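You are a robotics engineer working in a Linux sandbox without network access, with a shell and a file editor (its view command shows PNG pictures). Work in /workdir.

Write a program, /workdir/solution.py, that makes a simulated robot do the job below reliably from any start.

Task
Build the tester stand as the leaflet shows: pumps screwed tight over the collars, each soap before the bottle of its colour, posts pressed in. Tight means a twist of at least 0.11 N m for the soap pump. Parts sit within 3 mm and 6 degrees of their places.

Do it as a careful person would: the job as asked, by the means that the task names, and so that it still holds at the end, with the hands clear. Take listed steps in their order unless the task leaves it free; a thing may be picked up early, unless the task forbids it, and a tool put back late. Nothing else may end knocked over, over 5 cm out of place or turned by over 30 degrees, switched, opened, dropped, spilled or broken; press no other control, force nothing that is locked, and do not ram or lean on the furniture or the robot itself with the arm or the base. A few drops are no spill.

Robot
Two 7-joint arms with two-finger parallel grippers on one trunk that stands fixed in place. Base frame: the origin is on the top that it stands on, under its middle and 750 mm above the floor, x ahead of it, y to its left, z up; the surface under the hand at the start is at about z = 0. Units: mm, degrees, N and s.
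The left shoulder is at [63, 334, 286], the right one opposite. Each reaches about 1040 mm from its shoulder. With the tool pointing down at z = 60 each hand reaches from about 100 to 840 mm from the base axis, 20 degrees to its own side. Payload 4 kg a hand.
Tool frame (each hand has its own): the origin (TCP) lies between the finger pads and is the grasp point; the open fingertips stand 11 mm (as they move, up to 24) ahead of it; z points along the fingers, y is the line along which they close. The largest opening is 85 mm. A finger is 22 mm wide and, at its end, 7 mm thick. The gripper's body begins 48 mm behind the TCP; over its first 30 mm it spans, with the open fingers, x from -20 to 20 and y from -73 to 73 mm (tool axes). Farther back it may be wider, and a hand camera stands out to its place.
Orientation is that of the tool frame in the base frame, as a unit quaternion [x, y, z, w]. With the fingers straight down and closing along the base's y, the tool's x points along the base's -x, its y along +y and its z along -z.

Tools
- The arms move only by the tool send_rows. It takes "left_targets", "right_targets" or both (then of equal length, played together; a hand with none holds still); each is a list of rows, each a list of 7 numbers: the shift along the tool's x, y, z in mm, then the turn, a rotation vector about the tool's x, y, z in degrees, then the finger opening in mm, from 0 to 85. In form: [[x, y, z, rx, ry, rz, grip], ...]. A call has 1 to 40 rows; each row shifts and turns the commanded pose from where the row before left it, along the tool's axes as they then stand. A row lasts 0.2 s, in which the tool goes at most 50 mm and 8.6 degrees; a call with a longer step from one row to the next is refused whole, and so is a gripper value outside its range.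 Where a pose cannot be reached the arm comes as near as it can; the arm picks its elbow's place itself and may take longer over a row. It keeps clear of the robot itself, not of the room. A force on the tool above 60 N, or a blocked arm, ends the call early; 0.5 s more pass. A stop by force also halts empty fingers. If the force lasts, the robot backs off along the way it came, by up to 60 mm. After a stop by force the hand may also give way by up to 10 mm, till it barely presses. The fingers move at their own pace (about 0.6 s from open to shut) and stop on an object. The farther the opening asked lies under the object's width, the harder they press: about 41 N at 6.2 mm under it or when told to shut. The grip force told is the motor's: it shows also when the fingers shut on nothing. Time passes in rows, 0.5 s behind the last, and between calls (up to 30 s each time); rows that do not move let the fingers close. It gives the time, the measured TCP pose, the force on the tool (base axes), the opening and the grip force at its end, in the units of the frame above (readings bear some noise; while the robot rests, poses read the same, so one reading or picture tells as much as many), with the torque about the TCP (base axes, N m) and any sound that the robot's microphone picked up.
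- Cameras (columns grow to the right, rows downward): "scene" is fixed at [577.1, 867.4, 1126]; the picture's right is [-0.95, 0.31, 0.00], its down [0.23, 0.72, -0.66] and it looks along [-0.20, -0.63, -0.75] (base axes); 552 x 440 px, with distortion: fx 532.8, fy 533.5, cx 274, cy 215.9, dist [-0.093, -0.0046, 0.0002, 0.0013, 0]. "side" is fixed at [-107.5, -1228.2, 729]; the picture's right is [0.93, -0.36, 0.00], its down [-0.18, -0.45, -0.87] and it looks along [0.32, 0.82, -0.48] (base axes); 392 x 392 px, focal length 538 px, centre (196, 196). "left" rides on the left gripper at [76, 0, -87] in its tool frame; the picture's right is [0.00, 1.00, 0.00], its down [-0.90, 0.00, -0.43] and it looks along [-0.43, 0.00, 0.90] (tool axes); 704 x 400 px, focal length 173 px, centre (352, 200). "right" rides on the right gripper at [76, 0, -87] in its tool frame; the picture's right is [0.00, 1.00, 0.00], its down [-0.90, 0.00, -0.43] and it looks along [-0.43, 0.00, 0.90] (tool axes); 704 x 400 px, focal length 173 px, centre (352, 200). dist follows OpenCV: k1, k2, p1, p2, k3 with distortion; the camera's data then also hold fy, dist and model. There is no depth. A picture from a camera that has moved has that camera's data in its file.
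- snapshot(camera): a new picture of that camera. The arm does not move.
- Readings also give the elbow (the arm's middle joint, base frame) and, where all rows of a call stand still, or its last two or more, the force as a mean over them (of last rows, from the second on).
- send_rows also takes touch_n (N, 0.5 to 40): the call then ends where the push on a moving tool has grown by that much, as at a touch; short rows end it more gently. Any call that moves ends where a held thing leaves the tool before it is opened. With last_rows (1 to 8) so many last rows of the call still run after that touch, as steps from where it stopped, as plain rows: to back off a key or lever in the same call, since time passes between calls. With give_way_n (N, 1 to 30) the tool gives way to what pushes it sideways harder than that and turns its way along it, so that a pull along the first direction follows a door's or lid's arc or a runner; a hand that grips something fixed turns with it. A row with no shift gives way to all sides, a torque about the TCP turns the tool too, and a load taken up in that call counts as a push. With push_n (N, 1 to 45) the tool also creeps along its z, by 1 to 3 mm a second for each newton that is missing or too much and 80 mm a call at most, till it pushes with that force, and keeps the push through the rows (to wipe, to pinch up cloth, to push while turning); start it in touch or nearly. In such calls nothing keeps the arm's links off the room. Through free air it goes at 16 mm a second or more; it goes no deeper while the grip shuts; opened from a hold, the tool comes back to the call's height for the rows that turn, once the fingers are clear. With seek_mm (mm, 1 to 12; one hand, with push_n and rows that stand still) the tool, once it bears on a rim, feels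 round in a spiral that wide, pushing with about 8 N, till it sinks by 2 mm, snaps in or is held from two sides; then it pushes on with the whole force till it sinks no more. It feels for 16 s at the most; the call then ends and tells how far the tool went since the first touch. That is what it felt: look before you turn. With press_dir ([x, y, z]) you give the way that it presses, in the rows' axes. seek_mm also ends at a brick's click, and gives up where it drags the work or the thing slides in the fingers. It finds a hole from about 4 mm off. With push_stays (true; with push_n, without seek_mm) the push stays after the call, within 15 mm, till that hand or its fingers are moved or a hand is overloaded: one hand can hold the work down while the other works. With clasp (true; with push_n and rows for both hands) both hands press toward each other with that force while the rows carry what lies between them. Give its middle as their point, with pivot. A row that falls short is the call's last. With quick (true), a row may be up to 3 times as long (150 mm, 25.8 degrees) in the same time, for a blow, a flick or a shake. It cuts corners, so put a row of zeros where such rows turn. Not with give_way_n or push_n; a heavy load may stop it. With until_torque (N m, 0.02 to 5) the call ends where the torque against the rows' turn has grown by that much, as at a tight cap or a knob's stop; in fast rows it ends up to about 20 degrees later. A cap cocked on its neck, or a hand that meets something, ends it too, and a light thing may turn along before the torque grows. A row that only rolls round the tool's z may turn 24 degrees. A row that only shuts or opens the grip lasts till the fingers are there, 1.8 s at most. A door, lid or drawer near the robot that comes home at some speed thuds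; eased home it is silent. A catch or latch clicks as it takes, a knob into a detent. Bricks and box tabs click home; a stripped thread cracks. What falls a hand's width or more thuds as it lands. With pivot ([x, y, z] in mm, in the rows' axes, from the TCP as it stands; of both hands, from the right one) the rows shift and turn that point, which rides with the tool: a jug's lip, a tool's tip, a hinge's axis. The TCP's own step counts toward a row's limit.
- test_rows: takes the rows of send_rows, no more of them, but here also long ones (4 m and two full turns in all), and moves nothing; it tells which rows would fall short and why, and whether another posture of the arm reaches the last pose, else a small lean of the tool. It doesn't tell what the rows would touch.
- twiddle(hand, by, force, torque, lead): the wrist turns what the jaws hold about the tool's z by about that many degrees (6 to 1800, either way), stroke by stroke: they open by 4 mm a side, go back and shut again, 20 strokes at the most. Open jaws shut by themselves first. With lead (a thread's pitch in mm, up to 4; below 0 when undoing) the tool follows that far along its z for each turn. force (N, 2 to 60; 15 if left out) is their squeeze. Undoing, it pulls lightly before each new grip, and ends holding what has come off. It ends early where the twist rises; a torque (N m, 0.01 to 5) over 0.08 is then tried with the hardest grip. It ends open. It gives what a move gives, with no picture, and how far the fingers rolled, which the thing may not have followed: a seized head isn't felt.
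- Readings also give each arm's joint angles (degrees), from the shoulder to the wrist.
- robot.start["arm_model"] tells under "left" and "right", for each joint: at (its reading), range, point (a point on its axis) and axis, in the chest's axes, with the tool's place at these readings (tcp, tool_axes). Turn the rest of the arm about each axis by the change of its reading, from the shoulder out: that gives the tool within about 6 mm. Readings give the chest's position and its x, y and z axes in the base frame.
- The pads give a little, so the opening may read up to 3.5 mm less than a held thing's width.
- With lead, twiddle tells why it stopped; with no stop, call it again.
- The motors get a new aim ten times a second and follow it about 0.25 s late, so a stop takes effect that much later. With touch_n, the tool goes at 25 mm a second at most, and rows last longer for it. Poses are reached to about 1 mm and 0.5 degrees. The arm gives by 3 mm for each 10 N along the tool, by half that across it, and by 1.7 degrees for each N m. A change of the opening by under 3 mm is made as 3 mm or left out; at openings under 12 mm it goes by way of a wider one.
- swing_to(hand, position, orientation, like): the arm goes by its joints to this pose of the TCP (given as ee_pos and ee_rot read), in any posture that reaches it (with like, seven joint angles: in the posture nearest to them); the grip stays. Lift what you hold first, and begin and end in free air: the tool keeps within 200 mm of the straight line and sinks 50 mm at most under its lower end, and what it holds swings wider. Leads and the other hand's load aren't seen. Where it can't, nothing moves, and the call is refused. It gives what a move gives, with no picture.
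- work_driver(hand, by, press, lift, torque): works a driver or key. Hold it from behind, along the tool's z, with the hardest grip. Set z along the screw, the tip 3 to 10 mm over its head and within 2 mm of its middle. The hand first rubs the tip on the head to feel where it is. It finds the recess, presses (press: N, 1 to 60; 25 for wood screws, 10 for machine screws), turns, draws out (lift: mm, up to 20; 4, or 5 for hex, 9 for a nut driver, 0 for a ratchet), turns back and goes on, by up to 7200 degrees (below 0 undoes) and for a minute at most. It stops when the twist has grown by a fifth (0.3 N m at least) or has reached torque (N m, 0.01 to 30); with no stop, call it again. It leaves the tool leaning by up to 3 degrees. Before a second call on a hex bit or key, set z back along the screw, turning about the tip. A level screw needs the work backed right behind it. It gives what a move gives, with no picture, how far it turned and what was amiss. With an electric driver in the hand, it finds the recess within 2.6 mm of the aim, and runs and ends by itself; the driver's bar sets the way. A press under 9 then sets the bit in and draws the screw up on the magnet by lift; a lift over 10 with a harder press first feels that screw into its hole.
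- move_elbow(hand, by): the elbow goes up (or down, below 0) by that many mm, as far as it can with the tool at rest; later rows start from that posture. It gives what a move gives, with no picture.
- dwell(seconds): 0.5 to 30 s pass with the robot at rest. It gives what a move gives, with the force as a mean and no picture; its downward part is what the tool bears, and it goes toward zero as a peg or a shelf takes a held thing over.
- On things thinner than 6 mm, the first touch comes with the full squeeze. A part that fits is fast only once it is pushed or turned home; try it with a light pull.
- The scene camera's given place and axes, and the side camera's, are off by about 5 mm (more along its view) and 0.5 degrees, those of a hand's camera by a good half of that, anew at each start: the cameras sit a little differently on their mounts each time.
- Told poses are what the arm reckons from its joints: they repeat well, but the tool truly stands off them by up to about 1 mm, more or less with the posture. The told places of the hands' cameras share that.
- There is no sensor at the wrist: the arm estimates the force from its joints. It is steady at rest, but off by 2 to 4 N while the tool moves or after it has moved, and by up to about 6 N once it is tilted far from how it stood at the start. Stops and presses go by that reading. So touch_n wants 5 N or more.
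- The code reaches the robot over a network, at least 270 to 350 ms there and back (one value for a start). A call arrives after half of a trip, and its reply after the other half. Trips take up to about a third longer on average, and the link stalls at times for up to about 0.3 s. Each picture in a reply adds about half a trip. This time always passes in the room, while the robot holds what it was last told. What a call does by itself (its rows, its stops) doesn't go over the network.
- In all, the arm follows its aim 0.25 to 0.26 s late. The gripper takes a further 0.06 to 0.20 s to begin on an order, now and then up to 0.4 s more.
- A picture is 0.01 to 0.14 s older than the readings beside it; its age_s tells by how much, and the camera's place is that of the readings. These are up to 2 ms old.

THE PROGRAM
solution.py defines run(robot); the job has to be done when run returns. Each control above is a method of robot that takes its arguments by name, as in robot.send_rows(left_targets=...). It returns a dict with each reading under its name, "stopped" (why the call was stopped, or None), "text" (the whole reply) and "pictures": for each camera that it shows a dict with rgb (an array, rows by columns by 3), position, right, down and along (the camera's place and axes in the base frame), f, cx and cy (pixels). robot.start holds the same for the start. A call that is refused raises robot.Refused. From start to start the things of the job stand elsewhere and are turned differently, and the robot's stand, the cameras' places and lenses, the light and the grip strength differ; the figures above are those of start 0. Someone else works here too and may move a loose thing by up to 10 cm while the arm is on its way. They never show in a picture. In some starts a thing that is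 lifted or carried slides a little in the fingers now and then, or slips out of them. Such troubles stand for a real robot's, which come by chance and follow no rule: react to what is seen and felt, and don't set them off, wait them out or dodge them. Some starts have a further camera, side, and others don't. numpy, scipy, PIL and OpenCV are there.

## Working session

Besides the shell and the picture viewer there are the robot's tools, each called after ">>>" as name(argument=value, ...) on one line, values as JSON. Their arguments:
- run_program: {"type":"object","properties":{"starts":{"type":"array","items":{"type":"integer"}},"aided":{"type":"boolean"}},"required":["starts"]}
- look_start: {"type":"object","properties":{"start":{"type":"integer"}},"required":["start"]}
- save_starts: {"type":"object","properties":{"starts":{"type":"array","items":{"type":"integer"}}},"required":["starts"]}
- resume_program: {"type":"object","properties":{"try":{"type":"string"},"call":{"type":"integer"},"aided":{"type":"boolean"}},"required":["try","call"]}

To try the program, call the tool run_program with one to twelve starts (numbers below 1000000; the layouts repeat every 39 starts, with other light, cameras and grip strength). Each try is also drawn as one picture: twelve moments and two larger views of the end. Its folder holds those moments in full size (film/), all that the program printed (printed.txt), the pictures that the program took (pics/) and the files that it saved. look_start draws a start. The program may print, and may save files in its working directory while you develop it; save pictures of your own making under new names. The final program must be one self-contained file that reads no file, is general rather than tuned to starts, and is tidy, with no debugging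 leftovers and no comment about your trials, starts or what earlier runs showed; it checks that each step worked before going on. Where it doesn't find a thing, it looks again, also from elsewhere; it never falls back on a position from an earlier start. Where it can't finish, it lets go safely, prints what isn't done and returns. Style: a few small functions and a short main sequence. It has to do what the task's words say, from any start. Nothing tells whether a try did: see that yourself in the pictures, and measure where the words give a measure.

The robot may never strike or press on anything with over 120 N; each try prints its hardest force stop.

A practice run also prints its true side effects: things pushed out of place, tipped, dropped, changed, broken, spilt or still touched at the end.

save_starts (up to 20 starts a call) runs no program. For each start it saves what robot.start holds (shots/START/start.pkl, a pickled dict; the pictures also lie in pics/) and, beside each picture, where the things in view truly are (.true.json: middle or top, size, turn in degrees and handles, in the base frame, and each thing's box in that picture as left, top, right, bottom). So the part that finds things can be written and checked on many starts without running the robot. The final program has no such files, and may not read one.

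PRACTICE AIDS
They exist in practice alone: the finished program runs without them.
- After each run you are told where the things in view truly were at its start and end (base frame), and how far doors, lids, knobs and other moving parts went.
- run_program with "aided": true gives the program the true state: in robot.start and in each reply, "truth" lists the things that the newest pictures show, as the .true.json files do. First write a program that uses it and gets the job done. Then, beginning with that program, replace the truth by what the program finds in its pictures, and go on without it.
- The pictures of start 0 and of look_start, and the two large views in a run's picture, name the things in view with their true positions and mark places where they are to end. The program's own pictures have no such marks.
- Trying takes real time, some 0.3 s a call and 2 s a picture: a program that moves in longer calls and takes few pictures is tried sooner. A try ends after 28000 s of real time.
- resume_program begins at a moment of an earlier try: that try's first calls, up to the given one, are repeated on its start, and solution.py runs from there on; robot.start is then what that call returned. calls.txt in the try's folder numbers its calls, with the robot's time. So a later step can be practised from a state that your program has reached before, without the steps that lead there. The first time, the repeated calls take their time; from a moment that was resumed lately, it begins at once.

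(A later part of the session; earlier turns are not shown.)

```bash
cd /workdir && cat src/f_plan.py
```

```text
# ---------------------------------------------------------------- keeping clear

class Relief:
    """The heights of things on a grid over the table."""
    CELL, CORNER, SIZE = 1.5, np.array([-450, -1150]), np.array([950, 1500])

    def __init__(self, things):
        self.tall = [thing for thing in things if thing.centre[2] > 120 and thing.radius > 150]
        self.maps = {0: np.zeros(self.SIZE, "f4")}
        for thing in things:
            for solid in thing.solids:
                self.add(thing.T, solid)

    def cells(self, points):
        return np.clip(((points[..., :2] - self.CORNER) / self.CELL + 0.5).astype(int), 0, self.SIZE - 1)

    def add(self, T, solid):
        cells = self.cells(apply(T, solid.corners))
        window = tuple(slice(low, high + 1) for low, high in zip(cells.min(0), cells.max(0)))
        places = np.dstack(np.mgrid[window]) * self.CELL + self.CORNER - T[:2, 3]
        normals = solid.planes[:, :3] @ T[:3, :3].T + 1e-7
        z = T[2, 3] - (places @ normals[:, :2].T + solid.planes[:, 3]) / normals[:, 2]
        top, bottom = z[..., normals[:, 2] > 0].min(-1), z[..., normals[:, 2] < 0].max(-1)
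        self.maps[0][window] = np.maximum(self.maps[0][window], np.where(top > bottom, top, 0))

    def gaps(self, points, margins):
        """For each margin, how far each set of points stays above all that is within this margin beside them."""
        cells = self.cells(points) @ [self.SIZE[1], 1]
        for margin in set(margins) - set(self.maps):
            size = 2 * round(margin / self.CELL) + 1
            self.maps[margin] = cv2.dilate(self.maps[0], cv2.getStructuringElement(cv2.MORPH_ELLIPSE, (size, size)))
        return np.array([(points[..., 2] - self.maps[margin].take(cells)).min(-1) for margin in margins])

    def elbow_room(self, arm, poses):
        """For a stack of tool poses, how far the arm's links stay from the tall things."""
        _, elbow, wrist = arm.posture(poses)
        links = np.vstack([np.linspace(elbow, wrist, 6), np.linspace(arm.shoulder, elbow, 4)[1:3]])
        return np.min([thing.distance(links).min(0) for thing in self.tall if thing is not arm.column], axis=0) - 50


def strain(arm, relief, poses, skin):
    """How awkward each tool pose is; infinite where it is out of reach or the hand would meet something."""
    flat = poses.reshape(-1, 4, 4)
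    ease = np.minimum(arm.ease(flat), arm.ease(shifted(flat, 70 * UP)))
    lean = 180 - lean_of(flat)
    cost = 2 * ramp(ease, 25, 0) ** 2 + (lean / 45) ** 2 + (arm.posture(flat)[0][:, 6] / 300) ** 2
    cost[(ease < 0) | (lean > 92)] = np.inf
    for T in arm.mishaps:
        cost += 1.5 * (norm((flat - T)[:, :2, 3], axis=1) < 40) * (norm((flat - T)[:, :3, :3], axis=(1, 2)) < 0.6)
    within = np.flatnonzero(cost < np.inf)
    for part in np.array_split(within, len(within) // 300 + 1) if len(within) else []:
        near = relief.gaps(apply(flat[part], skin), (1.5, 4.5, 9)) < 0.5
        room = relief.elbow_room(arm, flat[part])
        cost[part] += np.where(near[0] | (room < 0), np.inf, 1.5 * near[1] + 0.5 * near[2] + ramp(room, 40, 0))
    return cost.reshape(poses.shape[:-2])


def route(arm, relief, start, goal, skin, floor):
    """Poses from above the start to above the goal, as low as is safe; None where there is no way."""
    a, b = arm.polar(start), arm.polar(goal)
    for radius in (None, 420, 230):
        stops = [a] + [np.array([p[0], radius, p[2], 0, 0, p[5]]) for p in (a, b) if radius] + [b]
        path = np.vstack([arm.arc(p, q) for p, q in zip(stops, stops[1:])])
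        steps = np.abs(np.subtract.outer(*[np.arange(len(path))] * 2))
        for gap in relief.gaps(apply(path, skin), (15, 4.5, 1.5)):
            need = np.maximum(path[:, 2, 3] + np.maximum(25 - gap, 0), floor)
            raised = path.copy()
            raised[:, 2, 3] = (need - 5 * np.maximum(steps - 4, 0)).max(1)
            smooth = np.abs(np.diff(arm.posture(raised)[0], axis=0)).max() < 20
            if smooth and arm.ease(raised).min() > -4 and relief.elbow_room(arm, raised).min() > -5:
                return [raised[0], *raised[:-1:4], raised[-1]]
    return None


# ---------------------------------------------------------------- choosing grasps

GRIPS = {  # the height of the pinch, how far the tips reach past it, the width there, and its price
    "bottle": [(56, 8, 40, 0), (84, 8, 21.6, 2.5)],
    "collar": [(5, 3.5, 38, 0), (7, 3.5, 38, 0.7), (8.5, 3.5, 38, 2)],
    "pump": [(11, 6.5, 28.7, 0), (-13, 5, 11.2, 2), (-35, 4, 4.6, 3)],
    "dish": [(10, 5, 55, 0), (14, 4.5, 55, 0.1), (16.5, 4.5, 55, 1)],
    "soap": [(10, 5.5, 39, 0), (18.5, 4.5, 39, 0.1), (20.5, 4.5, 39, 1.5)],
    "holder": [(45, 9, 40, 0)], "post": [(125, 10, 16, 0)], "sign": [(52, 10, 3, 0)],
}
PERIODS = {"bottle": 90, "post": 180, "sign": 180}  # after how many degrees a thing looks the same; the rest is round
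TILTS = np.array([-90, -70, -55, -45, -37, -30, -20, -10, 0, 10, 20, 30, 37, 45, 55, 70, 90])
Plan = namedtuple("Plan", "cost arm pick put goal width")
NO_PLAN = Plan(np.inf, *[None] * 5)


def grasps(kind, grip):
    """The tool's poses on a thing, one for each tilt; a shallow grip uses the pads' lower corner."""
    height, depth, width, _ = grip
    slides = np.clip(TILTS / 5, -5, 5) * (depth < 6 and kind != "pump")
    return np.array([tool(height * UP, 0, tilt) @ pose([-slide, 0, depth - fingertip(width)])
                     for tilt, slide in zip(TILTS, slides)])


def turned(kind, T):
    """The poses that are as good as T; of a lying thing, those with its y axis level."""
    period = PERIODS.get(kind, 15)
    if lean_of(T) < 25:
        return T @ twist(np.arange(0, 360, period)[:, None] * [0, 0, 0, 0, 0, 1])
    level = heading(T[2])
    level = period * round(level / period) if kind in PERIODS else level
    return np.array([T @ pose(yaw=level + turn) for turn in (0, 180)])


def openings(kind, width):
    """How far the fingers open to take a thing and to let it go."""
    return width + 10, 54 if kind == "pump" and width > 20 else width + 7


def holds(arm, relief, thing, poses, letting_go):
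    """For each of the thing's poses and each grasp: the cost of the tool's best turn, and its pose."""
    turns = np.array([turned(thing.kind, T) for T in poses])
    costs, tools = [], []
    for grip in GRIPS[thing.kind]:
        skin = hand_skin(openings(thing.kind, grip[2])[letting_go], grip[2])
        options = turns[:, None] @ grasps(thing.kind, grip)[:, None]
        cost = strain(arm, relief, options, skin) + grip[3] / 2
        if poses[0] is thing.T:
            within = cost < np.inf
            cost[within] += np.where(Relief([thing]).gaps(apply(options[within], skin), [0])[0] < 0, np.inf, 0)
            cost += 0.1 * norm(options[..., :3, :3] - arm.T[:3, :3], axis=(-2, -1))
        if letting_go and thing.kind == "pump" and lean_of(poses[0]) < 25:  # the camera is to see tube and bottle
            cost += (1.5 * (TILTS < 0) + (TILTS > 60))[:, None]
        costs.append(cost.min(-1))
        tools.append(np.take_along_axis(options, cost.argmin(-1)[..., None, None, None], 2)[:, :, 0])
    return np.hstack(costs), np.hstack(tools)


def best_plan(world, thing, goals, onward=0.0, ignored=()):
    """The easiest way to carry the thing to one of the goals; onward is what each of them costs later."""
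    best = NO_PLAN
    for arm in sorted(world.arms, key=lambda arm: arm is not world.active):
        relief = world.relief(arm, [thing, *ignored])
        pick_cost, picks = holds(arm, relief, thing, [thing.T], False)
        if pick_cost.min() > best.cost:
            continue
        put_cost, puts = holds(arm, relief, thing, goals, True)
        cost = pick_cost + put_cost + np.reshape(onward, (-1, 1)) + 0.4 * (arm is not world.active)
        for goal, grasp in zip(*np.unravel_index(np.argsort(cost, None)[:5], cost.shape)):
            pick, put, width = picks[0, grasp], puts[goal, grasp], GRIPS[thing.kind][grasp // len(TILTS)][2]
            legs = (arm.T, pick), (pick, put)
            if cost[goal, grasp] < best.cost and all(route(arm, relief, *leg, hand_skin(85, 85), 0) for leg in legs):
                best = Plan(cost[goal, grasp], arm, pick, put, goals[goal], width)
    return best


def free_poses(world, thing):
    """Poses in which the thing can be left on free spots of the table."""
    if thing.kind == "sign":
        return likely_poses(world, thing, {})
    spots = apply(world.table, np.mgrid[-700:-200:35.0, 90:1120:35.0, 0:1.0].reshape(3, -1).T)
    room = np.min([other.distance(spots + 8 * UP) for other in world.known([thing]) if other.kind != "holder"]
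                  + [norm(spots - other.centre, axis=1) - 50 for other in world.known([thing]) if other.kind == "holder"],
                  axis=0) - (thing.radius if thing.kind == "pump" else 28)
    liking = np.minimum(room, 70) - norm(spots - world.base.centre, axis=1) / 20
    chosen = []
    for i in np.argsort(-liking):
        if room[i] > 15 and len(chosen) < 10 and all(norm(spots[i] - spot) > 100 for spot in chosen):
            chosen.append(spots[i])
    if thing.kind == "pump":
        return [pose(spot + 14.4 * UP, yaw, 90) @ pose(15 * UP) for spot in chosen for yaw in range(0, 360, 45)]
    return [pose(spot, yaw) for spot in chosen for yaw in range(0, PERIODS.get(thing.kind, 1), 30)]


def relay_plan(world, thing, goal, ignored=()):
    """The easiest way to set the thing down where it can be taken better."""
    poses, onward = free_poses(world, thing), []
    if not poses or thing.kind == "sign":
        return NO_PLAN
    for arm in world.arms:
        relief = world.relief(arm, [thing])
        onward.append((holds(arm, relief, thing, poses, False)[0] + holds(arm, relief, thing, [goal], True)[0]).min(1))
    return best_plan(world, thing, poses, np.minimum(np.min(onward, axis=0), 15) + 2, ignored)
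```

```bash
cd /workdir && cat src/g_world.py
```

```text
# ---------------------------------------------------------------- knowing the table

SCENTS = ("yellow", "pink", "teal")
LEAST_MERIT = {"base": 0.4, "leaflet": 0.2, "rack": 0.2, "post": 0.07, "foot": 0.1, "sign": 0.08, "carton": 0.15,
               "bottle": 0.12, "dish": 0.3, "holder": 0.3, "soap": 0.3, "collar": 0.25, "pump": 0.22}
STOCK = ([("base", None), ("leaflet", None), ("leaflet", None), ("rack", None), ("post", None), ("post", None),
          ("foot", None), ("sign", None)] + [("carton", colour) for colour in ("purple", "green", "orange")] * 2
         + [("bottle", colour) for colour in SCENTS] + [("dish", None)] * 3 + [("holder", None)]
         + [("soap", colour) for colour in SCENTS] + [("collar", None)] * 3 + [("pump", None)] * 3)


class World:
    def __init__(self, robot):
        self.arms, self.active = [Arm(robot, hand) for hand in HANDS], None
        self.table = find_table([View(p, table_colour(p["rgb"])) for p in robot.start["pictures"].values()])
        self.wall = Thing("wall", self.table)
        self.things = [Thing(kind, None, colour) for kind, colour in STOCK]
        self.things += [self.wall, Thing("mast", np.eye(4))] + [arm.column for arm in self.arms]
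        self.base = self.things[0]

    def known(self, but=()):
        return [thing for thing in self.things if thing.T is not None and thing not in but]

    def loose(self):
        return [thing for thing in self.things if thing.kind in GRIPS and not thing.placed]

    def relief(self, arm, but=()):
        """What is in the way of this arm while the other one rests."""
        resting = [Thing("arm", pose(other.column.T[:3, 3], other.polar(other.rest)[0]))
                   for other in self.arms if other is not arm and other.rest is not None]
        return Relief(self.known(but) + resting)

    def covers(self, views, *but):
        return {view: view.cover(self.known(but)) for view in views}

    def area(self, centre=None, half=0):
        """A grid over the part of the table that belongs to the job, or over a square of it."""
        low, high = np.array([-760, 10]), np.array([-10, 1230])
        if centre is not None:
            middle = np.clip(apply(inv(self.table), centre)[:2], low, high)
            low, high = np.maximum(low, middle - half), np.minimum(high, middle + half)
        return apply(self.table, np.mgrid[low[0]:high[0]:4.0, low[1]:high[1]:4.0, 0:1.0][..., 0].transpose(1, 2, 0))


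def likely_poses(world, thing, covers):
    """Where a thing is to be expected by its kind."""
    holders = {other.kind: other.T for other in world.known()}
    if thing.kind == "post" and "rack" in holders:
        return [holders["rack"] @ pose([x, 0, 4]) for x in (-104, -58, 58, 104)]
    if thing.kind == "sign" and "foot" in holders:
        return [holders["foot"] @ pose([0, 0, 5])]
    if thing.kind == "leaflet":
        rests = [world.table @ pose([-100, y, 0]) for y in range(300, 1600, 200)]
        return [climb(thing, nearest(covers, T[:3, 3]), T, [30, 120, 0, 0, 0, 4])[0] for T in rests]
    return []


def find(world, thing, views, area):
    """Finds the thing in the views, where it was or else in the area; tells whether it did."""
    covers, least = world.covers(views, thing), LEAST_MERIT[thing.kind]
    fits = [judge(thing, T, covers) for T in ([thing.T] if thing.T is not None else likely_poses(world, thing, covers))]
    if max([merit for merit, _ in fits], default=0) < min(1.8 * least, 0.45) and thing.kind != "leaflet":
        rough = guesses(thing, covers, area)
        fits += [judge(thing, T, covers) for T in rough + [T @ pose(yaw=180) for T in rough if thing is world.base]]
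    merit, T = max(fits, key=lambda fit: fit[0], default=(0, None))
    note("find", thing, merit, T, "moved", norm(T[:3, 3] - thing.T[:3, 3]) if T is not None and thing.T is not None else None, len(fits))
    thing.last = thing.last if thing.T is None else thing.centre
    thing.T = T if merit > least else None
    return merit > least


def calibrate(world, views):
    """Finds how each hand's camera truly sits, from the finger pads and, once it is known, the base."""
    base = world.base.T
    sights = [(Thing("pads", view.tool), view, view.rim - FAR * (view.rim == 0)) for view in views]
    if base is not None:
        sights += [(world.base, view, cover) for view, cover in world.covers(views, world.base).items()
                   if norm(view.T[:3, 3] - base[:3, 3]) < 620]

    def place(x):
        for arm, offset in zip(world.arms, x[:12].reshape(2, 6)):
            arm.lens = twist(offset)
        for view in views:
            view.T = view.told @ view.arm.lens
        if base is not None:
            world.base.T = base @ pose([x[12], x[13], 0], x[14])

    align(sights, place, [4, 4, 6, *[0.01 if base is None else 0.35] * 3] * 2 + [5, 5, 2], (14, 10, 6, 4, 3, 2, 2))
    for view in views:
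        view.mask_hand(85)


def travel(world, arm, goal, floor=150):
    """Takes the hand up and over to above the goal; the other arm is first sent to rest."""
    if world.active not in (None, arm):
        travel(world, world.active, world.active.rest)
    world.active = arm
    arm.raise_elbow()
    opening = round(max(float(arm.told("width")), arm.opening))
    skin = hand_skin(opening, opening)
    if arm.held:
        skin = np.vstack([skin, apply(arm.hold, arm.held.skin)])
    path = route(arm, world.relief(arm, [arm.held]), arm.T, goal, skin, floor)
    if path is None:
        raise Trouble(f"there is no way for the {arm.hand} arm")
    stopped = arm.follow(line(arm.T, path[0], 20 if arm.held else 45) + path)
    if stopped or arm.off(path[-1]) > 12:
        raise Trouble(f"the {arm.hand} arm did not get to its goal: {stopped}")


def vantage(world, point, height):
    """The arm and the tool pose that bring a camera most easily to this height above the point."""
    spots = point * [1, 1, 0] + np.vstack([[height * UP]] + [circle(radius, height, n=8) for radius in (70, 150, 260)])
    best = []
    for arm in world.arms:
        poses = np.array([[tool(spot, heading(spot - arm.shoulder) + spin) @ pose(-CAMERA) for spin in (0, -70, 70)]
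                          for spot in spots])
        cost = strain(arm, world.relief(arm), poses, hand_skin(85, 85) * [1.2, 1.2, 1])
        cost += norm((spots - point)[:, :2], axis=1)[:, None] / 100 + abs(norm((point - arm.shoulder)[:2]) - 480) / 500
        best.append((cost.min() + 0.3 * (arm is not world.active), arm, poses.reshape(-1, 4, 4)[cost.argmin()]))
    return min(best, key=lambda option: option[0])[1:]


def look_around(world, points, height):
    """Pictures from above those of the points that a hand gets to."""
    stops, views = [vantage(world, point, height) for point in points], []
    stops.sort(key=lambda stop: (stop[0] is not world.active, stop[0].side * stop[0].polar(stop[1])[0] * -1))
    for arm, T in stops:
        try:
            arm.opening = arm.opening if arm.held else 85.0
            travel(world, arm, T, height - 87)
            views.append(arm.look())
        except Trouble as trouble:
            note(trouble)
    return views


def wake(world):
    """Brings each arm into its elbow-up posture and chooses where it rests."""
    for arm in world.arms:
        bearing, distance = arm.polar(arm.T)[:2]
        home = arm.from_polar([bearing, min(distance, 380), 340, 0, 0, 0])
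        above = shifted(arm.T, UP * max(340 - arm.T[2, 3], 0))
        arm.follow(line(arm.T, above) + line(above, shifted(above, home[:3, 3] - above[:3, 3])))
        arm.swing(home)
        aside = heading(world.table[:, 0]) + arm.side * np.r_[75, 90, 105, 60:-120:-15]
        rests = arm.from_polar([[bearing, 400, 340, 0, 0, 0] for bearing in aside])
        relief, skin = world.relief(arm), hand_skin(85, 85) * [1.3, 1.3, 1]
        arm.rest = next((T for T in rests if route(arm, relief, arm.T, T, skin, 340)), home)
        travel(world, arm, arm.rest)


def survey(world, distances=(180, 480), first=130, height=425):
    """Looks the table over in rows at these distances from the wall and searches for all that isn't known."""
    points = [apply(world.table, np.array([-x, y, 0.0])) for y in range(first, 1200, 240) for x in distances]
    views = look_around(world, points, height)
    if world.base.T is None:
        calibrate(world, views)
        world.table = world.wall.T = find_table(views)
        if find(world, world.base, views, world.area()):
            calibrate(world, views)
    for thing in world.things + world.loose():
        if thing.T is None:
            find(world, thing, views, world.area())


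def review(world, point):
    """Looks from several sides at the surroundings of a point and finds the loose things there anew."""
    views = look_around(world, point + np.vstack([circle(120, 0, n=4), [0, 0, 0]]), 320)
    near = [thing for thing in world.loose() if thing.T is None or norm((thing.centre - point)[:2]) < 160]
    for thing in sorted(near, key=lambda thing: thing.T is None) + near:
        find(world, thing, views, world.area(point, 260))


def search(world, things):
    """Searches till the things are known: first where they were last, then all over the table."""
    for thing in things:
        if thing.T is None and thing.last is not None:
            review(world, thing.last)
    for rows in [((180, 480), 130, 425), ((80, 330, 580), 60, 370), ((220, 420, 640), 180, 330)]:
        if any(thing.T is None for thing in things):
            survey(world, *rows)


def carry_along(world, before):
    """Moves all that is placed on the base as the base has moved."""
    for thing in world.things:
        if thing.placed:
            thing.T = world.base.T @ inv(before) @ thing.T


def track(world, views, carriers):
    """Follows the base, and the parts that carry the next one; tells whether they are about where they were."""
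    base, group = world.base, [world.base, *carriers]
    before = [thing.T for thing in group]
    sights = [(thing, view, cover) for thing in group for view, cover in world.covers(views, thing).items()]

    def place(x):
        for thing, T in zip(group, before):
            thing.T = before[0] @ pose([x[0], x[1], 0], x[2]) @ inv(before[0]) @ T

    match = align(sights, place, [4, 4, 1], (8, 5, 3, 2, 2))
    found = base.T if match > 0.5 else before[0]
    note("track", match, (inv(before[0]) @ base.T)[:2, 3], spin_of(inv(before[0]) @ base.T))
    place(np.zeros(3))
    base.T = found
    carry_along(world, before[0])
    for host in carriers[:1]:
        T = host.T
        m = refine(host, world.covers(views, host), [0.3, 0.3, 0, 0, 0, 0], (3, 2, 2))
        note("host", m, (host.T - T)[:2, 3])
    return match > 0.5


def find_base(world):
    """Finds the base anew after it has been moved."""
    base, before = world.base, world.base.T
    views = look_around(world, base.centre + circle(110, 0, n=3), 400)
    covers = {view: view.cover([thing for thing in world.known([base]) if not thing.placed]) for view in views}
    rough = [before] + [T @ pose(yaw=turn) for T in guesses(base, covers, world.area(base.centre, 260)) for turn in (0, 180)]
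    merit, T = max((judge(base, T, covers) for T in rough), key=lambda fit: fit[0])
    note("find base", merit, T, before)
    if merit > 0.15:
        base.T = T
        carry_along(world, before)
```

```bash
cd /workdir && cat src/h_job.py
```

```text
# ---------------------------------------------------------------- picking and placing

DEPTHS = {"bottle": 24, "collar": 22, "pump": 77, "dish": 8, "soap": 13, "holder": 24, "post": 26, "sign": 14}


def look_from(world, arm, T, height, sides=False):
    """A picture from this height over the tool's pose T; with sides, two more that tell depths."""
    views = []
    for side in (70, -70) if sides else ():
        with suppress(Trouble):
            travel(world, arm, T @ pose([0, side, 0]), height)
            views.append(arm.look())
    travel(world, arm, T, height)
    return views + [arm.look()]


def hover(world, thing, choose):
    """Brings a hand just over the thing, looking on the way down; gives the plan that choose makes for it."""
    views, plan = [], choose()
    for rise in (130, 50, 50, 50, 50, 50):
        if plan.cost == np.inf:
            break
        arm, before = plan.arm, thing.centre
        arm.opening = 85.0
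        sides = thing.kind == "sign" or rise < 100 and (thing.kind == "pump" or lean_of(thing.T) > 5)
        fresh = look_from(world, arm, plan.pick, plan.pick[2, 3] + rise, sides)
        if not find(world, thing, fresh, world.area(before, 150)):
            raise Trouble(f"the {thing} is not where it was")
        steady = norm(thing.centre - before) < 10
        views = views * int(steady) + fresh
        thing.T = judge(thing, thing.T, world.covers(views, thing))[1]
        plan = choose()
        note("plan", thing, thing.T, plan.cost, plan.arm and plan.arm.hand, plan.pick, plan.put, plan.width)
        if rise < 100 and steady and plan.arm is arm:
            if norm((plan.pick - arm.T)[:2, 3]) < 15 and norm((plan.pick - arm.T)[:3, :3]) < 0.4:
                return plan
    raise Trouble(f"no hand gets at the {thing}")


def squared(kind, hold, share=1):
    """How a thing sits in the hand once the pads have centred it, with this share of its turn about its axis."""
    upright = pose(hold[:3, 3] * [1, 0, 1], 0, heading(hold[[2, 0], 2]))
    spin = share * spin_of(inv(upright) @ hold)
    return upright @ pose(yaw=90 * round(spin / 90) if kind in PERIODS else spin)


def descend(arm, T, step, touch):
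    """Lines the tool up over the pose and lowers it there, or till it touches; tells how far it stayed short."""
    above = shifted(T, UP * (arm.T[2, 3] - T[2, 3]))
    arm.follow(line(arm.T, above, 10, 4) + line(above, T, step), touch_n=touch)
    return arm.T[2, 3] - T[2, 3]


def lift(arm, rise):
    """Draws the held thing straight up, unless something holds it back."""
    if arm.move(shifted(arm.T, rise * UP), 4, touch_n=9):
        raise Trouble(f"the {arm.held} does not come up")


def take(world, thing, choose):
    """Grasps the thing and lifts it clear."""
    plan = hover(world, thing, choose)
    arm = plan.arm
    arm.grip(openings(thing.kind, plan.width)[0])
    if descend(arm, plan.pick, 5, 8) > 2.5:
        raise Trouble(f"the fingers met something on their way to the {thing}")
    arm.grip(0)
    if not max(plan.width - 4, 1.5) < arm.width < plan.width + 2.5:
        raise Trouble(f"the fingers did not get hold of the {thing}")
    arm.held, arm.hold = thing, squared(thing.kind, inv(arm.T) @ thing.T)
    lift(arm, 100 if thing.kind == "post" else 45)
    return plan


def check_hold(arm, view):
    """Sees whether the held thing has slid down in the fingers."""
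    thing, before = arm.held, arm.held.T
    pads = pose(apply(arm.T, (fingertip(arm.width) - 6) * UP), heading(arm.T[:, 1]) - 90)
    sigma = [1.5, 0.2, 4, 0.2, 0.7, 0.2] if thing.kind == "pump" else [0.3, 0.2, 5, 0.2, 0.4, 0.2]
    match = refine(thing, {view: view.cover([])}, sigma, (8, 5, 3, 2, 2), pads)
    change = inv(pads) @ thing.T @ inv(before) @ pads
    note("hold", thing, match, change[:3, 3], Rotation.from_matrix(change[:3, :3]).as_rotvec(degrees=True)[1])
    if match > 0.25 and norm(change[:3, 3]) > 2:
        arm.hold = inv(arm.T) @ thing.T
    thing.T = arm.T @ arm.hold


def aim(arm, goal, near):
    """The tool's pose next to near that has the held thing at the goal."""
    spin, period = spin_of(inv(goal) @ near @ arm.hold), PERIODS.get(arm.held.kind)
    return goal @ pose(yaw=period * round(spin / period) if period else spin) @ inv(arm.hold)


def press(arm, force, **options):
    """Pushes straight down till the tool bears the force."""
    for _ in range(4):
        arm.follow([arm.T] * 5, push_n=force, press_dir=(-arm.T[2, :3]).tolist(), **options)
        if options or arm.told("wrist_force")[2] > 0.75 * force:
            break


def line_up(world, arm, near, step):
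    """Brings the held thing just over the step's place, looking on the way down; gives the tool's pose at home."""
    depth = DEPTHS[step.kind]
    for _ in range(3):
        T = aim(arm, step.goal(), near)
        view, = look_from(world, arm, T, T[2, 3] + depth + 30)
        check_hold(arm, view)
        if track(world, [view], step.carriers):
            break
        find_base(world)
    descend(arm, shifted(aim(arm, step.goal(), near), UP * (depth + 8)), 5, 8)
    view = arm.look()
    check_hold(arm, view)
    track(world, [view], step.carriers)
    return aim(arm, step.goal(), near)


def insert(world, arm, near, step):
    """Lowers the held thing into the step's place and pushes it home; a tube that misses is tried at a slant."""
    depth, is_pump = DEPTHS[step.kind], step.kind == "pump"
    for attempt, slant in enumerate((5, -10, 5) if is_pump else (0, 0)):
        T = line_up(world, arm, near, step)
        arm.heard, fits = "", min(depth / 2, 10)
        short = descend(arm, shifted(T, -4 * UP), 3, 6) - 4
        if fits < short < 40 and (attempt or is_pump):
            press(arm, 8, seek_mm=4)
        if not is_pump:
            press(arm, 10)
        note("short", short, arm.T[2, 3] - T[2, 3], (arm.T - T)[:2, 3])
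        if arm.T[2, 3] - T[2, 3] < fits:
            for force in (28, 40) if step.kind == "post" else ():
                press(arm, force)
                if "snap" in arm.heard:
                    break
            return
        lift(arm, T[2, 3] + depth + 15 - arm.T[2, 3])
        pads = pose((fingertip(arm.width) - 6) * UP)
        arm.hold = pads @ pose(pitch=slant) @ inv(pads) @ arm.hold
    raise Trouble(f"the {arm.held} does not go into its place")


def release(arm, rise=60):
    """Opens the fingers and lifts them off."""
    arm.grip(openings(arm.held.kind, round(arm.width))[1] if arm.held else max(arm.opening, arm.told("width") + 8))
    arm.follow(line(arm.T, shifted(arm.T, rise * UP), 12))


def lay_down(world, arm, goals):
    """Leaves the held thing at the easiest of these goals."""
    thing = arm.held
    poses = np.array([turned(thing.kind, T) for T in goals])
    tools = poses @ inv(squared(thing.kind, arm.hold, 0))
    cost = strain(arm, world.relief(arm, [thing]), tools, hand_skin(round(arm.width) + 8, round(arm.width)))
    if cost.min() == np.inf:
        raise Trouble(f"there is no room for the {thing}")
    best = np.unravel_index(cost.argmin(), cost.shape)
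    check_hold(arm, *look_from(world, arm, tools[best], tools[best][2, 3] + 40))
    descend(arm, shifted(aim(arm, poses[best], tools[best]), -8 * UP), 4, 6)
    release(arm)
    thing.T = poses[best]


def set_aside(world, thing, goal):
    plan = take(world, thing, lambda: relay_plan(world, thing, goal))
    lay_down(world, plan.arm, [plan.goal])


def misplacement(thing, goal):
    """By how many mm and degrees a thing is off its goal."""
    error = inv(goal) @ thing.T
    spin = abs(wrap(spin_of(error), PERIODS.get(thing.kind, 1e-6)))
    return norm(apply(error, thing.middle * UP) - thing.middle * UP), max(lean_of(error), spin)


def sits(world, thing, step, views):
    """Tells whether the views show the thing in the step's place."""
    covers, goal = world.covers(views, thing), step.goal()
    goal = goal @ pose(yaw=PERIODS.get(thing.kind, 0) * round(spin_of(inv(goal) @ thing.T) / PERIODS.get(thing.kind, 1)))
    thing.T = goal
    match = refine(thing, covers, [2, 2, 2, 3, 3, 3], (6, 4, 2, 2))
    merit = match * contrast(thing, thing.T[None], covers)[0]
    shift, turn = misplacement(thing, goal)
    note("sits", thing, match, merit, shift, turn, (inv(goal) @ thing.T)[:3, 3])
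    if merit < 0.4 * LEAST_MERIT[thing.kind] or shift > 3.5 or turn > 6:
        return False
    thing.T = goal
    return True


def confirm(world, arm, thing, step):
    """Looks whether the thing that was let go sits right; in doubt, also from both sides."""
    for sides in (thing.kind == "sign", True):
        views = look_from(world, arm, arm.T, arm.T[2, 3], True) if sides else [arm.look()]
        track(world, views, step.carriers)
        if sits(world, thing, step, views):
            return
    raise Trouble(f"the {thing} does not sit right")


# ---------------------------------------------------------------- screwing a pump on

THREAD, PITCH, TWIST = 727.0, 3.0, 0.18
SEATED, TIGHT = 98.5, 92.0  # heights of the cap


def nozzle_error(world, pump, to_come):
    """How far the pump is to be turned so that its nozzle faces the front after the turn that is to come."""
    return wrap(to_come - 90 - spin_of(inv(world.base.T) @ pump.T))


def sight_pump(world, step):
    """Looks straight down on the pump to see that it is on its bottle, and where its nozzle points."""
    pump, bottle = step.thing, step.host
    arm, T = vantage(world, pump.centre, 270)
    arm.opening = 85.0
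    views = look_from(world, arm, T, T[2, 3])
    if not track(world, views, step.carriers[:1]):
        find_base(world)
        raise Trouble("the base is not where it was")
    covers, height = world.covers(views, pump), pump.T[2, 3] - bottle.T[2, 3]
    poses = np.array([bottle.T @ pose(height * UP, yaw) for yaw in range(0, 360, 3)])
    spout = support(apply(poses, np.mgrid[15:23:2, -2:3:2, 36:37].reshape(3, -1).T), "white", covers).mean(1)
    best = poses[gaussian_filter1d(spout, 2, mode="wrap").argmax()]
    pump.T = best
    match = refine(pump, covers, [1, 1, 2, 2, 2, 3], (4, 3, 2, 2), pose(best[:3, 3]))
    note("pump", match, spout.max(), np.median(spout), inv(bottle.T) @ pump.T, "nozzle", spin_of(inv(world.base.T) @ best), spin_of(inv(world.base.T) @ pump.T))
    pump.T = best @ pose(yaw=spin_of(inv(best) @ pump.T))
    if match < 0.3 or np.ptp(spout) < 0.3:
        pump.placed, pump.last, pump.T, step.thing = False, pump.centre, None, None
        raise Trouble("the pump is not on its bottle")


def stroke_plan(world, pump, by, back=0):
    """The arm and grasp for the longest stroke toward this turn of the pump, after one back, and how long it is."""
    best, steps = [], np.r_[0, back, np.copysign(np.arange(10, 181, 10), by)]
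    for arm in world.arms:
        relief = world.relief(arm, [pump])
        for yaw in np.add.outer([0, 180], [0, -15, 15, -30, 30]).ravel():
            poses = np.array([pump.T @ tool((4.5 + fingertip(28.7)) * UP, yaw + step) for step in steps])
            cost = strain(arm, relief, poses, hand_skin(46, 28.7))
            spin = arm.posture(poses)[0][:, 6]
            free = np.cumprod((cost < np.inf) & (np.abs(spin - spin[0]) < 200)).sum()
            length = min(10 * (free - 2), abs(by))
            cost = cost[0] - length / 30 + abs(wrap(yaw, 180)) / 60 + 2 * (arm is not world.active)
            best.append((cost if length > 0 else np.inf, arm, poses[0], np.copysign(length, by)))
    cost, *stroke = min(best, key=lambda option: option[0])
    if cost == np.inf:
        raise Trouble("no hand can turn the pump")
    return stroke


def reach_cap(world, arm, T):
    """Puts open fingers round the pump's cap."""
    arm.opening = 44.0
    travel(world, arm, T, T[2, 3] + 50)
    if descend(arm, T, 5, 8) > 2.5:
        raise Trouble("the fingers met something on their way to the pump's cap")


def seat_pump(world, pump):
    """Turns the loose pump so that its nozzle will end up facing the front, and presses it onto the thread."""
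    for _ in range(3):
        arm, T, by = stroke_plan(world, pump, nozzle_error(world, pump, THREAD), 20)
        reach_cap(world, arm, T)
        arm.grip(0)
        if not 25 < arm.width < 31:
            raise Trouble("the fingers did not get hold of the pump's cap")
        loosened, lifted = shifted(T, UP) @ pose(yaw=-20), shifted(T, 7 * UP)
        arm.follow([loosened] + [lifted @ pose(yaw=-turn) for turn in np.linspace(20, by, int(abs(by - 20) / 8) + 2)])
        descend(arm, shifted(lifted @ pose(yaw=-by), -16 * UP), 2, 6)
        z = arm.T[2, 3]
        press(arm, 8, seek_mm=3)
        note("seat", by, z - T[2, 3], arm.T[2, 3] - T[2, 3], (arm.T - T)[:2, 3])
        pump.T = pump.T @ pose(UP * (SEATED - pump.T[2, 3]), by)
        arm.opening = 44.0
        release(arm, 50)
        if abs(nozzle_error(world, pump, THREAD)) < 1:
            return


def screw(world, step):
    """Screws the pump down, stroke by stroke, till the wrist feels it tight."""
    pump = step.thing
    sight_pump(world, step)
    if pump.T[2, 3] > SEATED + 1:
        seat_pump(world, pump)
    total = 0
    for _ in range(10):
        arm, T, by = stroke_plan(world, pump, -180)
        reach_cap(world, arm, T)
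        stopped = arm.call("twiddle", hand=arm.hand, by=max(float(-by), 6), force=15, torque=TWIST, lead=PITCH)
        rolled = abs(arm.reading["fingers rolled"])
        pump.T = pump.T @ pose(-UP * min(PITCH * rolled / 360, pump.T[2, 3] - TIGHT), -rolled)
        total += rolled
        note("stroke", by, rolled, total, stopped, (arm.T - T)[:3, 3])
        arm.opening = float(arm.told("width"))
        arm.follow(line(arm.T, shifted(arm.T, 50 * UP), 12))
        if stopped and "torque" in stopped:
            return sight_pump(world, step)
    raise Trouble("the pump does not get tight")


# ---------------------------------------------------------------- the job

class Step:
    """A part's place in the frame of the base; needs are the steps whose parts carry it."""

    def __init__(self, base, kind, position, colour=None, needs=()):
        self.base, self.kind, self.place, self.colour, self.needs = base, kind, pose(position), colour, needs
        self.thing, self.done = None, False

    def __repr__(self):
        return f"{self.colour or ''} {self.kind} at {self.place[:2, 3].astype(int).tolist()}".strip()

    def takes(self, thing):
        return not self.thing and thing.kind == self.kind and self.colour in (None, thing.colour)

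    @property
    def carriers(self):
        """The parts on whose axis this one sits."""
        return [need.thing for need in self.needs if self.kind != "sign"]

    @property
    def host(self):
        return self.carriers[0] if self.carriers else None

    def goal(self):
        T = self.base.T @ self.place
        return shifted(T, (self.host.T - T)[:3, 3] * [1, 1, 0]) if self.host else T


def leaflet_steps(base):
    """The steps in the leaflet's order. Seen from the front, the base's x points to the right and its y to the back."""
    lanes = (-106, -34, 38)
    bottles = [Step(base, "bottle", [x, 19, 12], colour) for x, colour in zip(lanes, SCENTS)]
    collars = [Step(base, "collar", [x, 19, 82], None, [bottle]) for x, bottle in zip(lanes, bottles)]
    pumps = [Step(base, "pump", [x, 19, SEATED], None, needs) for x, *needs in zip(lanes, bottles, collars)]
    dishes = [Step(base, "dish", [x, -62.6, 12]) for x in lanes]
    soaps = [Step(base, "soap", [x, -62.6, 17], colour, [dish]) for x, colour, dish in zip(lanes, SCENTS, dishes)]
    posts = [Step(base, "post", [x, 79, 10]) for x in (-100, 100)]
    holder, sign = Step(base, "holder", [112, 19, 12]), Step(base, "sign", [0, 79, 136], None, posts)
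    return [*bottles, *collars, *pumps, *dishes, *soaps, holder, *posts, sign]


def obstacle(world, thing, goal, stuck):
    """A loose thing that leans on this one or, if that is stuck, keeps the hand off it."""
    near = sorted((other for other in world.loose() if other.T is not None and other is not thing),
                  key=lambda other: thing.distance(apply(other.T, other.skin)).min())[:3]
    for count, other in enumerate(near, 1):
        if other.kind == "pump" != thing.kind and thing.distance(apply(other.T, other.skin)).min() < 4:
            return other
        if stuck and min(best_plan(world, thing, [goal], 0, near[:count]).cost,
                         relay_plan(world, thing, goal, near[:count]).cost) < np.inf:
            return other
    return None


def in_stock(world, step):
    """The loose parts for the step whose places are known; where there is none, one is searched for."""
    parts = [thing for thing in world.loose() if step.takes(thing)]
    if all(thing.T is None for thing in parts):
        search(world, [max(parts, key=lambda thing: thing.last is not None)])
    return [thing for thing in parts if thing.T is not None]


def fetch(world, steps, step):
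    """Makes one move toward the step: its part goes into its place, or else something is first set aside."""
    goal = step.goal()
    costs = {thing: best_plan(world, thing, [goal]).cost for thing in in_stock(world, step)}
    for thing in sorted(costs, key=costs.get):
        detour = relay_plan(world, thing, goal).cost if costs[thing] > 5 else np.inf
        stuck = min(costs[thing], detour) == np.inf
        other = obstacle(world, thing, goal, stuck)
        note("STEP", step, thing.T, np.array(list(costs.values())), detour, other)
        if other or not stuck:
            break
    if other:
        return set_aside(world, other, next(later for later in steps if later.takes(other)).goal())
    if detour < costs[thing]:
        return set_aside(world, thing, goal)
    plan = take(world, thing, lambda: best_plan(world, thing, [goal]))
    insert(world, plan.arm, plan.put, step)
    release(plan.arm)
    if thing.kind == "pump":
        thing.T = step.goal() @ pose(2 * UP)
    elif thing.kind == "post":  # it is fast in the base, and must not be taken again
        thing.T = step.goal()
    else:
        confirm(world, plan.arm, thing, step)
    thing.placed, step.thing, step.done = True, thing, thing.kind != "pump"


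def recover(world):
    """Frees the working hand after trouble; what it still holds goes onto the table. Looks for what got lost."""
    arm = world.active
    arm.mishaps.append(arm.T)
    try:
        if arm.held:
            lift(arm, np.clip(260 - arm.T[2, 3], 0, DEPTHS[arm.held.kind] + 20))
            lay_down(world, arm, free_poses(world, arm.held))
    except Trouble as trouble:
        print(trouble)
        if arm.held:
            descend(arm, shifted(arm.T, -UP * arm.T[2, 3]), 5, 6)
    release(arm, np.clip(260 - arm.T[2, 3], 0, 60))
    for thing in world.loose():
        if thing.T is None and thing.last is not None:
            review(world, thing.last)


def build(world, steps):
    for step in steps:
        for _ in range(7):
            if step.done or not all(need.done for need in step.needs) or not (step.thing or in_stock(world, step)):
                break
            try:
                if step.thing:
                    screw(world, step)
                    step.done = True
                else:
                    fetch(world, steps, step)
            except Trouble as trouble:
                print(f"{step}: {trouble}")
                note("TROUBLE", step, trouble)
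                recover(world)


def run(robot):
    world = World(robot)
    steps = leaflet_steps(world.base)
    wake(world)
    search(world, [world.base] + world.loose())
    build(world, steps)
    travel(world, world.active, world.active.rest)
    print("not done:", [step for step in steps if not step.done])
```

```bash
cd /workdir && cat dev/dbg.py dev/short.py dev/lib.py dev/w.py dev/lg.sh dev/fake.py build.sh; ls runs; df -h /workdir | tail -1
```

```text
np.set_printoptions(precision=1, suppress=True, linewidth=200)
import time as _time, pickle as _pickle
LOG = open("log.txt", "w")
def brief(x):
    if isinstance(x, np.ndarray) and x.shape == (4, 4):
        return f"[{x[0,3]:.1f} {x[1,3]:.1f} {x[2,3]:.1f} yaw {spin_of(x) if x[2,2]>0.5 else heading(x[:,0] if x[2,2]<-.5 else x[:,2]):.1f} lean {min(lean_of(x),180-lean_of(x)) if abs(x[2,2])>.5 else lean_of(x):.1f}]"
    if isinstance(x, (float, np.floating)):
        return f"{x:.2f}"
    return x
CLOCK = {"t": 0, "n": 0, "pics": 0}
TRUTH, CAP = {}, [1e9]
def true_error(thing):
    names = {"base": "stand base", "dish": "dish", "bottle": "bottle", "collar": "collar", "soap": "round", "holder": "holder", "sign": "sign", "pump": "pump"}
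    near = [t for t in TRUTH.get("now") or [] if names.get(thing.kind, "?") in t["name"]]
    if not near or thing.T is None:
        return ""
    centre = apply(thing.T, thing.middle * UP)
    t = min(near, key=lambda t: norm(centre - t["centre"]))
    return f"ERR {centre - t['centre']} tilt {t.get('tilt')}" if thing.kind != "pump" or norm(centre - t["centre"]) < 25 else ""
def note(*a):
    err = true_error(a[1]) if a[0] in ("plan", "sits", "hold") else true_error(WORLD[0].base) if a[0] == "track" else ""
    print(f"#{CLOCK['n']} t{CLOCK['t']:.0f} c{_time.process_time():.0f}", *map(brief, a[:3]), err, *map(brief, a[3:]), flush=True, file=LOG)
def state():
    w = WORLD[0]
    return dict(n=CLOCK["n"], table=w.table, active=w.active and w.active.hand, truth=TRUTH.get("now"),
                things=[(t.kind, t.T, t.colour, t.placed) for t in w.things],
                arms=[dict(T=a.T, lens=a.lens, rest=a.rest, white=a.white, opening=a.opening, width=float(a.told("width")), hold=a.hold, held=w.things.index(a.held) if a.held else None) for a in w.arms])
_call, _look = Arm.call, Arm.look
class TimeUp(BaseException):
    pass
def _logged(self, control, **k):
    if CLOCK["t"] > CAP[0]:
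        raise TimeUp
    try:
        return _call(self, control, **k)
    finally:
        r = self.reading
        CLOCK["n"] += 1; CLOCK["t"] = r["time_s"]
        extra = [l for l in r["text"].splitlines() if not l.startswith(("left_", "right_", "time_s", "chest", "left j", "right j", "truth"))]
        opts = {a: b for a, b in k.items() if "targets" not in a and a not in ("hand", "like", "position", "orientation", "press_dir")}
        q = self.told('joint angles')
        print(f"  {CLOCK['n']} t{CLOCK['t']:.0f} {self.hand[0]} {control[:5]} {opts or ''} {brief(self.T)} w{self.told('width')} F{self.told('wrist_force')} q3 {q[2]:.0f} q7 {q[6]:.0f}", " | ".join(extra)[:300], flush=True, file=LOG)
def _looked(self):
    view = _look(self)
    CLOCK["n"] += 1; CLOCK["pics"] += 1
    print(f"  {CLOCK['n']} {self.hand[0]} look", file=LOG, flush=True)
    with open("trace.pkl", "ab") as f:
        _pickle.dump(dict(state(), hand=self.hand), f)
    return view
Arm.call, Arm.look = _logged, _looked
WORLD = []
_init = World.__init__
class Spy:
    def __init__(self, robot):
        self._robot = robot
    def __getattr__(self, name):
        return getattr(self._robot, name)
    def snapshot(self, **k):
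        r = self._robot.snapshot(**k)
        t = r.get("truth")
        TRUTH["now"] = t.get("things") if isinstance(t, dict) else t
        return r
def _winit(self, robot):
    WORLD[:] = [self]; _init(self, Spy(robot))
World.__init__ = _winit
_build, _run = build, run
def build(world, steps):
    _pickle.dump(state(), open("world.pkl", "wb"))
    _build(world, steps)
def run(robot):
    try:
        _run(robot)
    except TimeUp:
        print("time up")
    print(CLOCK, round(_time.process_time()))
_steps = leaflet_steps
def leaflet_steps(base):
    steps = _steps(base)
    return [s for i, s in enumerate(steps) if i >= 15 or i % 3 == 1]
CAP[0] = 1000
import sys,pickle,time,os; sys.path.insert(0,'/workdir/dev')
from common import *
for f in sorted(glob.glob('/workdir/src/*.py')): exec(compile(open(f).read(),f,'exec'))
np.set_printoptions(precision=1,suppress=True,linewidth=170)
exec(open('/workdir/dev/dbg.py').read().split('def brief')[1].split('CLOCK')[0].join(['def brief','']))
def note(*a): print('  .',*map(brief,a))
class Stub:
    def __init__(s,start): s.start=pickle.load(open(f'/workdir/shots/{start%39}/start.pkl','rb'))
def trace(run):
    out=[]
    with open(f'/workdir/runs/{run}/trace.pkl','rb') as f:
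        while True:
            try: out.append(dict(pickle.load(f),k=len(out)))
            except EOFError: return out
def world_of(run,st=None,robot=None):
    st=st or pickle.load(open(f'/workdir/runs/{run}/world.pkl','rb'))
    w=World(robot or Stub(int(run.split('start')[1]))); w.table=st['table']
    for t,(k,T,c,p) in zip(w.things,st['things']): t.T,t.placed=T,p
    for a,d in zip(w.arms,st['arms']):
        a.lens,a.rest,a.white=d['lens'],d['rest'],d['white']
        if robot is None: a.T,a.opening,a.hold=d['T'],d['opening'],d['hold']; a.held=w.things[d['held']] if d['held'] is not None else None
    if robot is None: w.active=next((a for a in w.arms if a.hand==st['active']),None)
    return w
def view_of(run,st,w):
    i=HANDS.index(st['hand']); c=load(run,sorted((os.path.basename(f)[:-4] for f in glob.glob(f'/workdir/runs/{run}/pics/*.png') if '/000_' not in f),key=lambda n:int(n.split('_')[0]))[st['k']])[0]; a=w.arms[i]
    v=View(c,table_colour(c['rgb'],a.white)); v.arm,v.tool,v.T,v.name=a,st['arms'][i]['T'],v.told@a.lens,str(st['n']); v.mask_hand(round(st['arms'][i]['width']))
    return v
def at(run,n):
    st=next(s for s in trace(run) if s['n']>=n); w=world_of(run,st); return w,view_of(run,st,w)
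def wire(v,bodies,S=3,crop=420,centre=None,gamma=.7):
    im=cv2.resize(v.rgb,None,fx=S,fy=S,interpolation=cv2.INTER_CUBIC); im=(255*(im/255.)**gamma).astype('u1')
    for P in bodies:
        uv,d=v.project(P)
        if d.min()<10: continue
        cv2.polylines(im,[cv2.convexHull(np.int32((uv+.5)*S*8-4))],True,(255,0,255),1,shift=3)
    c=v.project(np.array(centre,float))[0]*S; h=crop//2; x,y=int(np.clip(c[0],h,im.shape[1]-h)),int(np.clip(c[1],h,im.shape[0]-h)); im=im[y-h:y+h,x-h:x+h].copy()
    cv2.putText(im,getattr(v,'name',''),(2,12),0,.45,(255,0,0),1); return im
def bodies(ts): return [apply(u.T,s.corners) for u in ts if u.T is not None for s in u.solids]
# w.py "run:n,run:n,..." kinds S crop cols [centre kind]
exec(open('/workdir/dev/lib.py').read())
a=sys.argv; kinds=a[2].split(','); S=float(a[3]); crop=int(a[4]); cols=int(a[5]); ims=[]
for item in a[1].split(','):
    if ':' in item: run,n=item.split(':'); run=run.replace('s','_start')
    else: n=item
    w,v=at(run,int(n)); arm=v.arm
    ts=[t for t in w.things if t.T is not None and (t.kind in kinds or 'held' in kinds and t is arm.held)]
    c=apply(v.tool,np.array([0,0,float(a[6]) if len(a)>6 else 60.]))
    v.name=f"{run.split('start')[1]}:{v.name}"
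    ims.append(wire(v,bodies(ts),S=S,crop=crop,centre=c))
tile(ims,cols,'/workdir/view/a.png')
#!/bin/bash
# lg.sh run from to : log lines between call numbers
awk -v a=$2 -v b=$3 '{n=$1; sub("#","",n); if (n+0>=a && n+0<=b) print}' runs/$1/log.txt | sed -e 's/the force on the tool changed by as much as was asked[^|]*/TOUCH/' -e "s/'press_dir': \[[^]]*\]//" -e 's/ lean 0\.[0-9]\]/]/g' -e "s/{'touch_n': \([0-9]*\)}/T\1/" -e 's/send_ *//' -e 's/ c[0-9]* / /' -e 's/  */ /g' | cut -c1-${4:-170}
# kinematic dry run of the job on a surveyed world: no pictures, no contact
exec(open('/workdir/dev/lib.py').read())
class Refused(Exception): pass
class Fake(Stub):
    Refused=Refused
    def __init__(s,n):
        super().__init__(n); s.T={}; s.w={h:85. for h in HANDS}; s.t=0; s.turned=0; s.calls=0
    def reply(s,**k):
        r=dict(stopped=None,time_s=s.t); s.calls+=1
        for a in s.world.arms:
            h=a.hand; T=s.T[h]; r[h+'_ee_pos']=T[:3,3]; r[h+'_ee_rot']=Rotation.from_matrix(T[:3,:3]).as_quat(); r[h+'_width']=s.w[h]; r[h+'_wrist_force']=[0,0,50]; r[h+'_elbow']=a.posture(T)[1]
        r.update(k); return r
    def send_rows(s,left_targets=None,right_targets=None,touch_n=None,**k):
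        h='left' if left_targets else 'right'; arm=s.world.arms[HANDS.index(h)]
        for row in left_targets or right_targets:
            assert norm(row[:3])<=50 and norm(row[3:6])<=8.6 and 0<=row[6]<=85,row
            s.T[h]=s.T[h]@twist(row[:6]); s.t+=max(.2,norm(row[:3])/25 if touch_n else 0)
            if arm.ease(s.T[h])<-5: print('   out of reach',arm.posture(s.T[h])[0])
        s.w[h]=row[6] or s.grip; s.t+=.9
        return s.reply()
    def move_elbow(s,**k): return s.reply()
    def twiddle(s,hand,by,**k):
        by=min(by,727-s.turned); s.turned+=by; s.T[hand]=s.T[hand]@pose(yaw=by); s.w[hand]=44.; s.t+=6; done=s.turned>=727
        if done: s.turned=0
        return s.reply(**{'fingers rolled':by,'stopped':'the twist at the wrist rose to the torque asked for' if done else None})
V=namedtuple('V','arm tool')
Arm.look=lambda a:V(a,a.T)
World.covers=lambda *a:{}
def find(world,thing,views,area): return thing.T is not None
def judge(thing,T,covers): return 1,T
def track(*a): return True
def check_hold(*a): pass
def search(*a): pass
def sits(world,thing,step,views): thing.T=step.goal(); return True
def sight_pump(world,step):
    robot.grip=28.7; arm,T=vantage(world,step.thing.centre,270); look_from(world,arm,T,T[2,3])
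_hover=hover
def hover(*a):
    plan=_hover(*a); robot.grip=plan.width; return plan
VERB=os.environ.get('V')
def note(*a):
    if a[0] in('TROUBLE','STEP') and (VERB or a[0]=='TROUBLE' or min(a[3])>3) or VERB and a[0] in VERB.split(','): print('  .',*map(brief,a))
_route=route
def route(arm,relief,start,goal,skin,floor):
    r=_route(arm,relief,start,goal,skin,floor)
    if r is None:
        print('   no route',arm.hand,brief(start),brief(goal),arm.posture(start)[0],arm.posture(goal)[0])
        pickle.dump((arm.hand,[(t.kind,t.T,t.colour,t.placed) for t in robot.world.things],start,goal,skin,floor),open('/workdir/dev/noroute.pkl','wb'))
        if os.environ.get('STOP'): sys.exit()
    return r
def dry(run):
    global robot
    robot=Fake(int(run.split('start')[1])); w=world_of(run,robot=robot); robot.world=w; w.active=w.arms[0]
    for a in w.arms: robot.T[a.hand]=a.T=a.rest
    steps=leaflet_steps(w.base); t=time.process_time(); build(w,steps)
    print(run,'not done',[s for s in steps if not s.done],'cpu',round(time.process_time()-t),'robot',round(robot.t),'calls',robot.calls,flush=True)
if __name__=='__main__':
    for run in sys.argv[1:]: dry(run)
#!/bin/bash
# usage: build.sh [extra files...]  -> solution.py
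cd /workdir; cat src/*.py "$@" > solution.py; python3 -m py_compile solution.py && wc -l solution.py
003_start0
004_start0
005_start4
006_start2
006_start4
007_start0
007_start1
007_start10
007_start11
007_start14
007_start18
007_start20
007_start22
007_start3
007_start37
007_start4
007_start6
008_start0
009_start0
010_start0
011_start0
012_start0
013_start0
014_start0
015_start0
016_start0
017_start0
018_start0
019_start0
020_start4
020_start5
021_start4
021_start5
022_start4
023_start0
024_start0
024_start1
024_start10
024_start11
024_start12
024_start2
024_start3
024_start5
024_start6
024_start7
024_start8
024_start9
/dev/vda        252G  2.4G   79G   3% /
```

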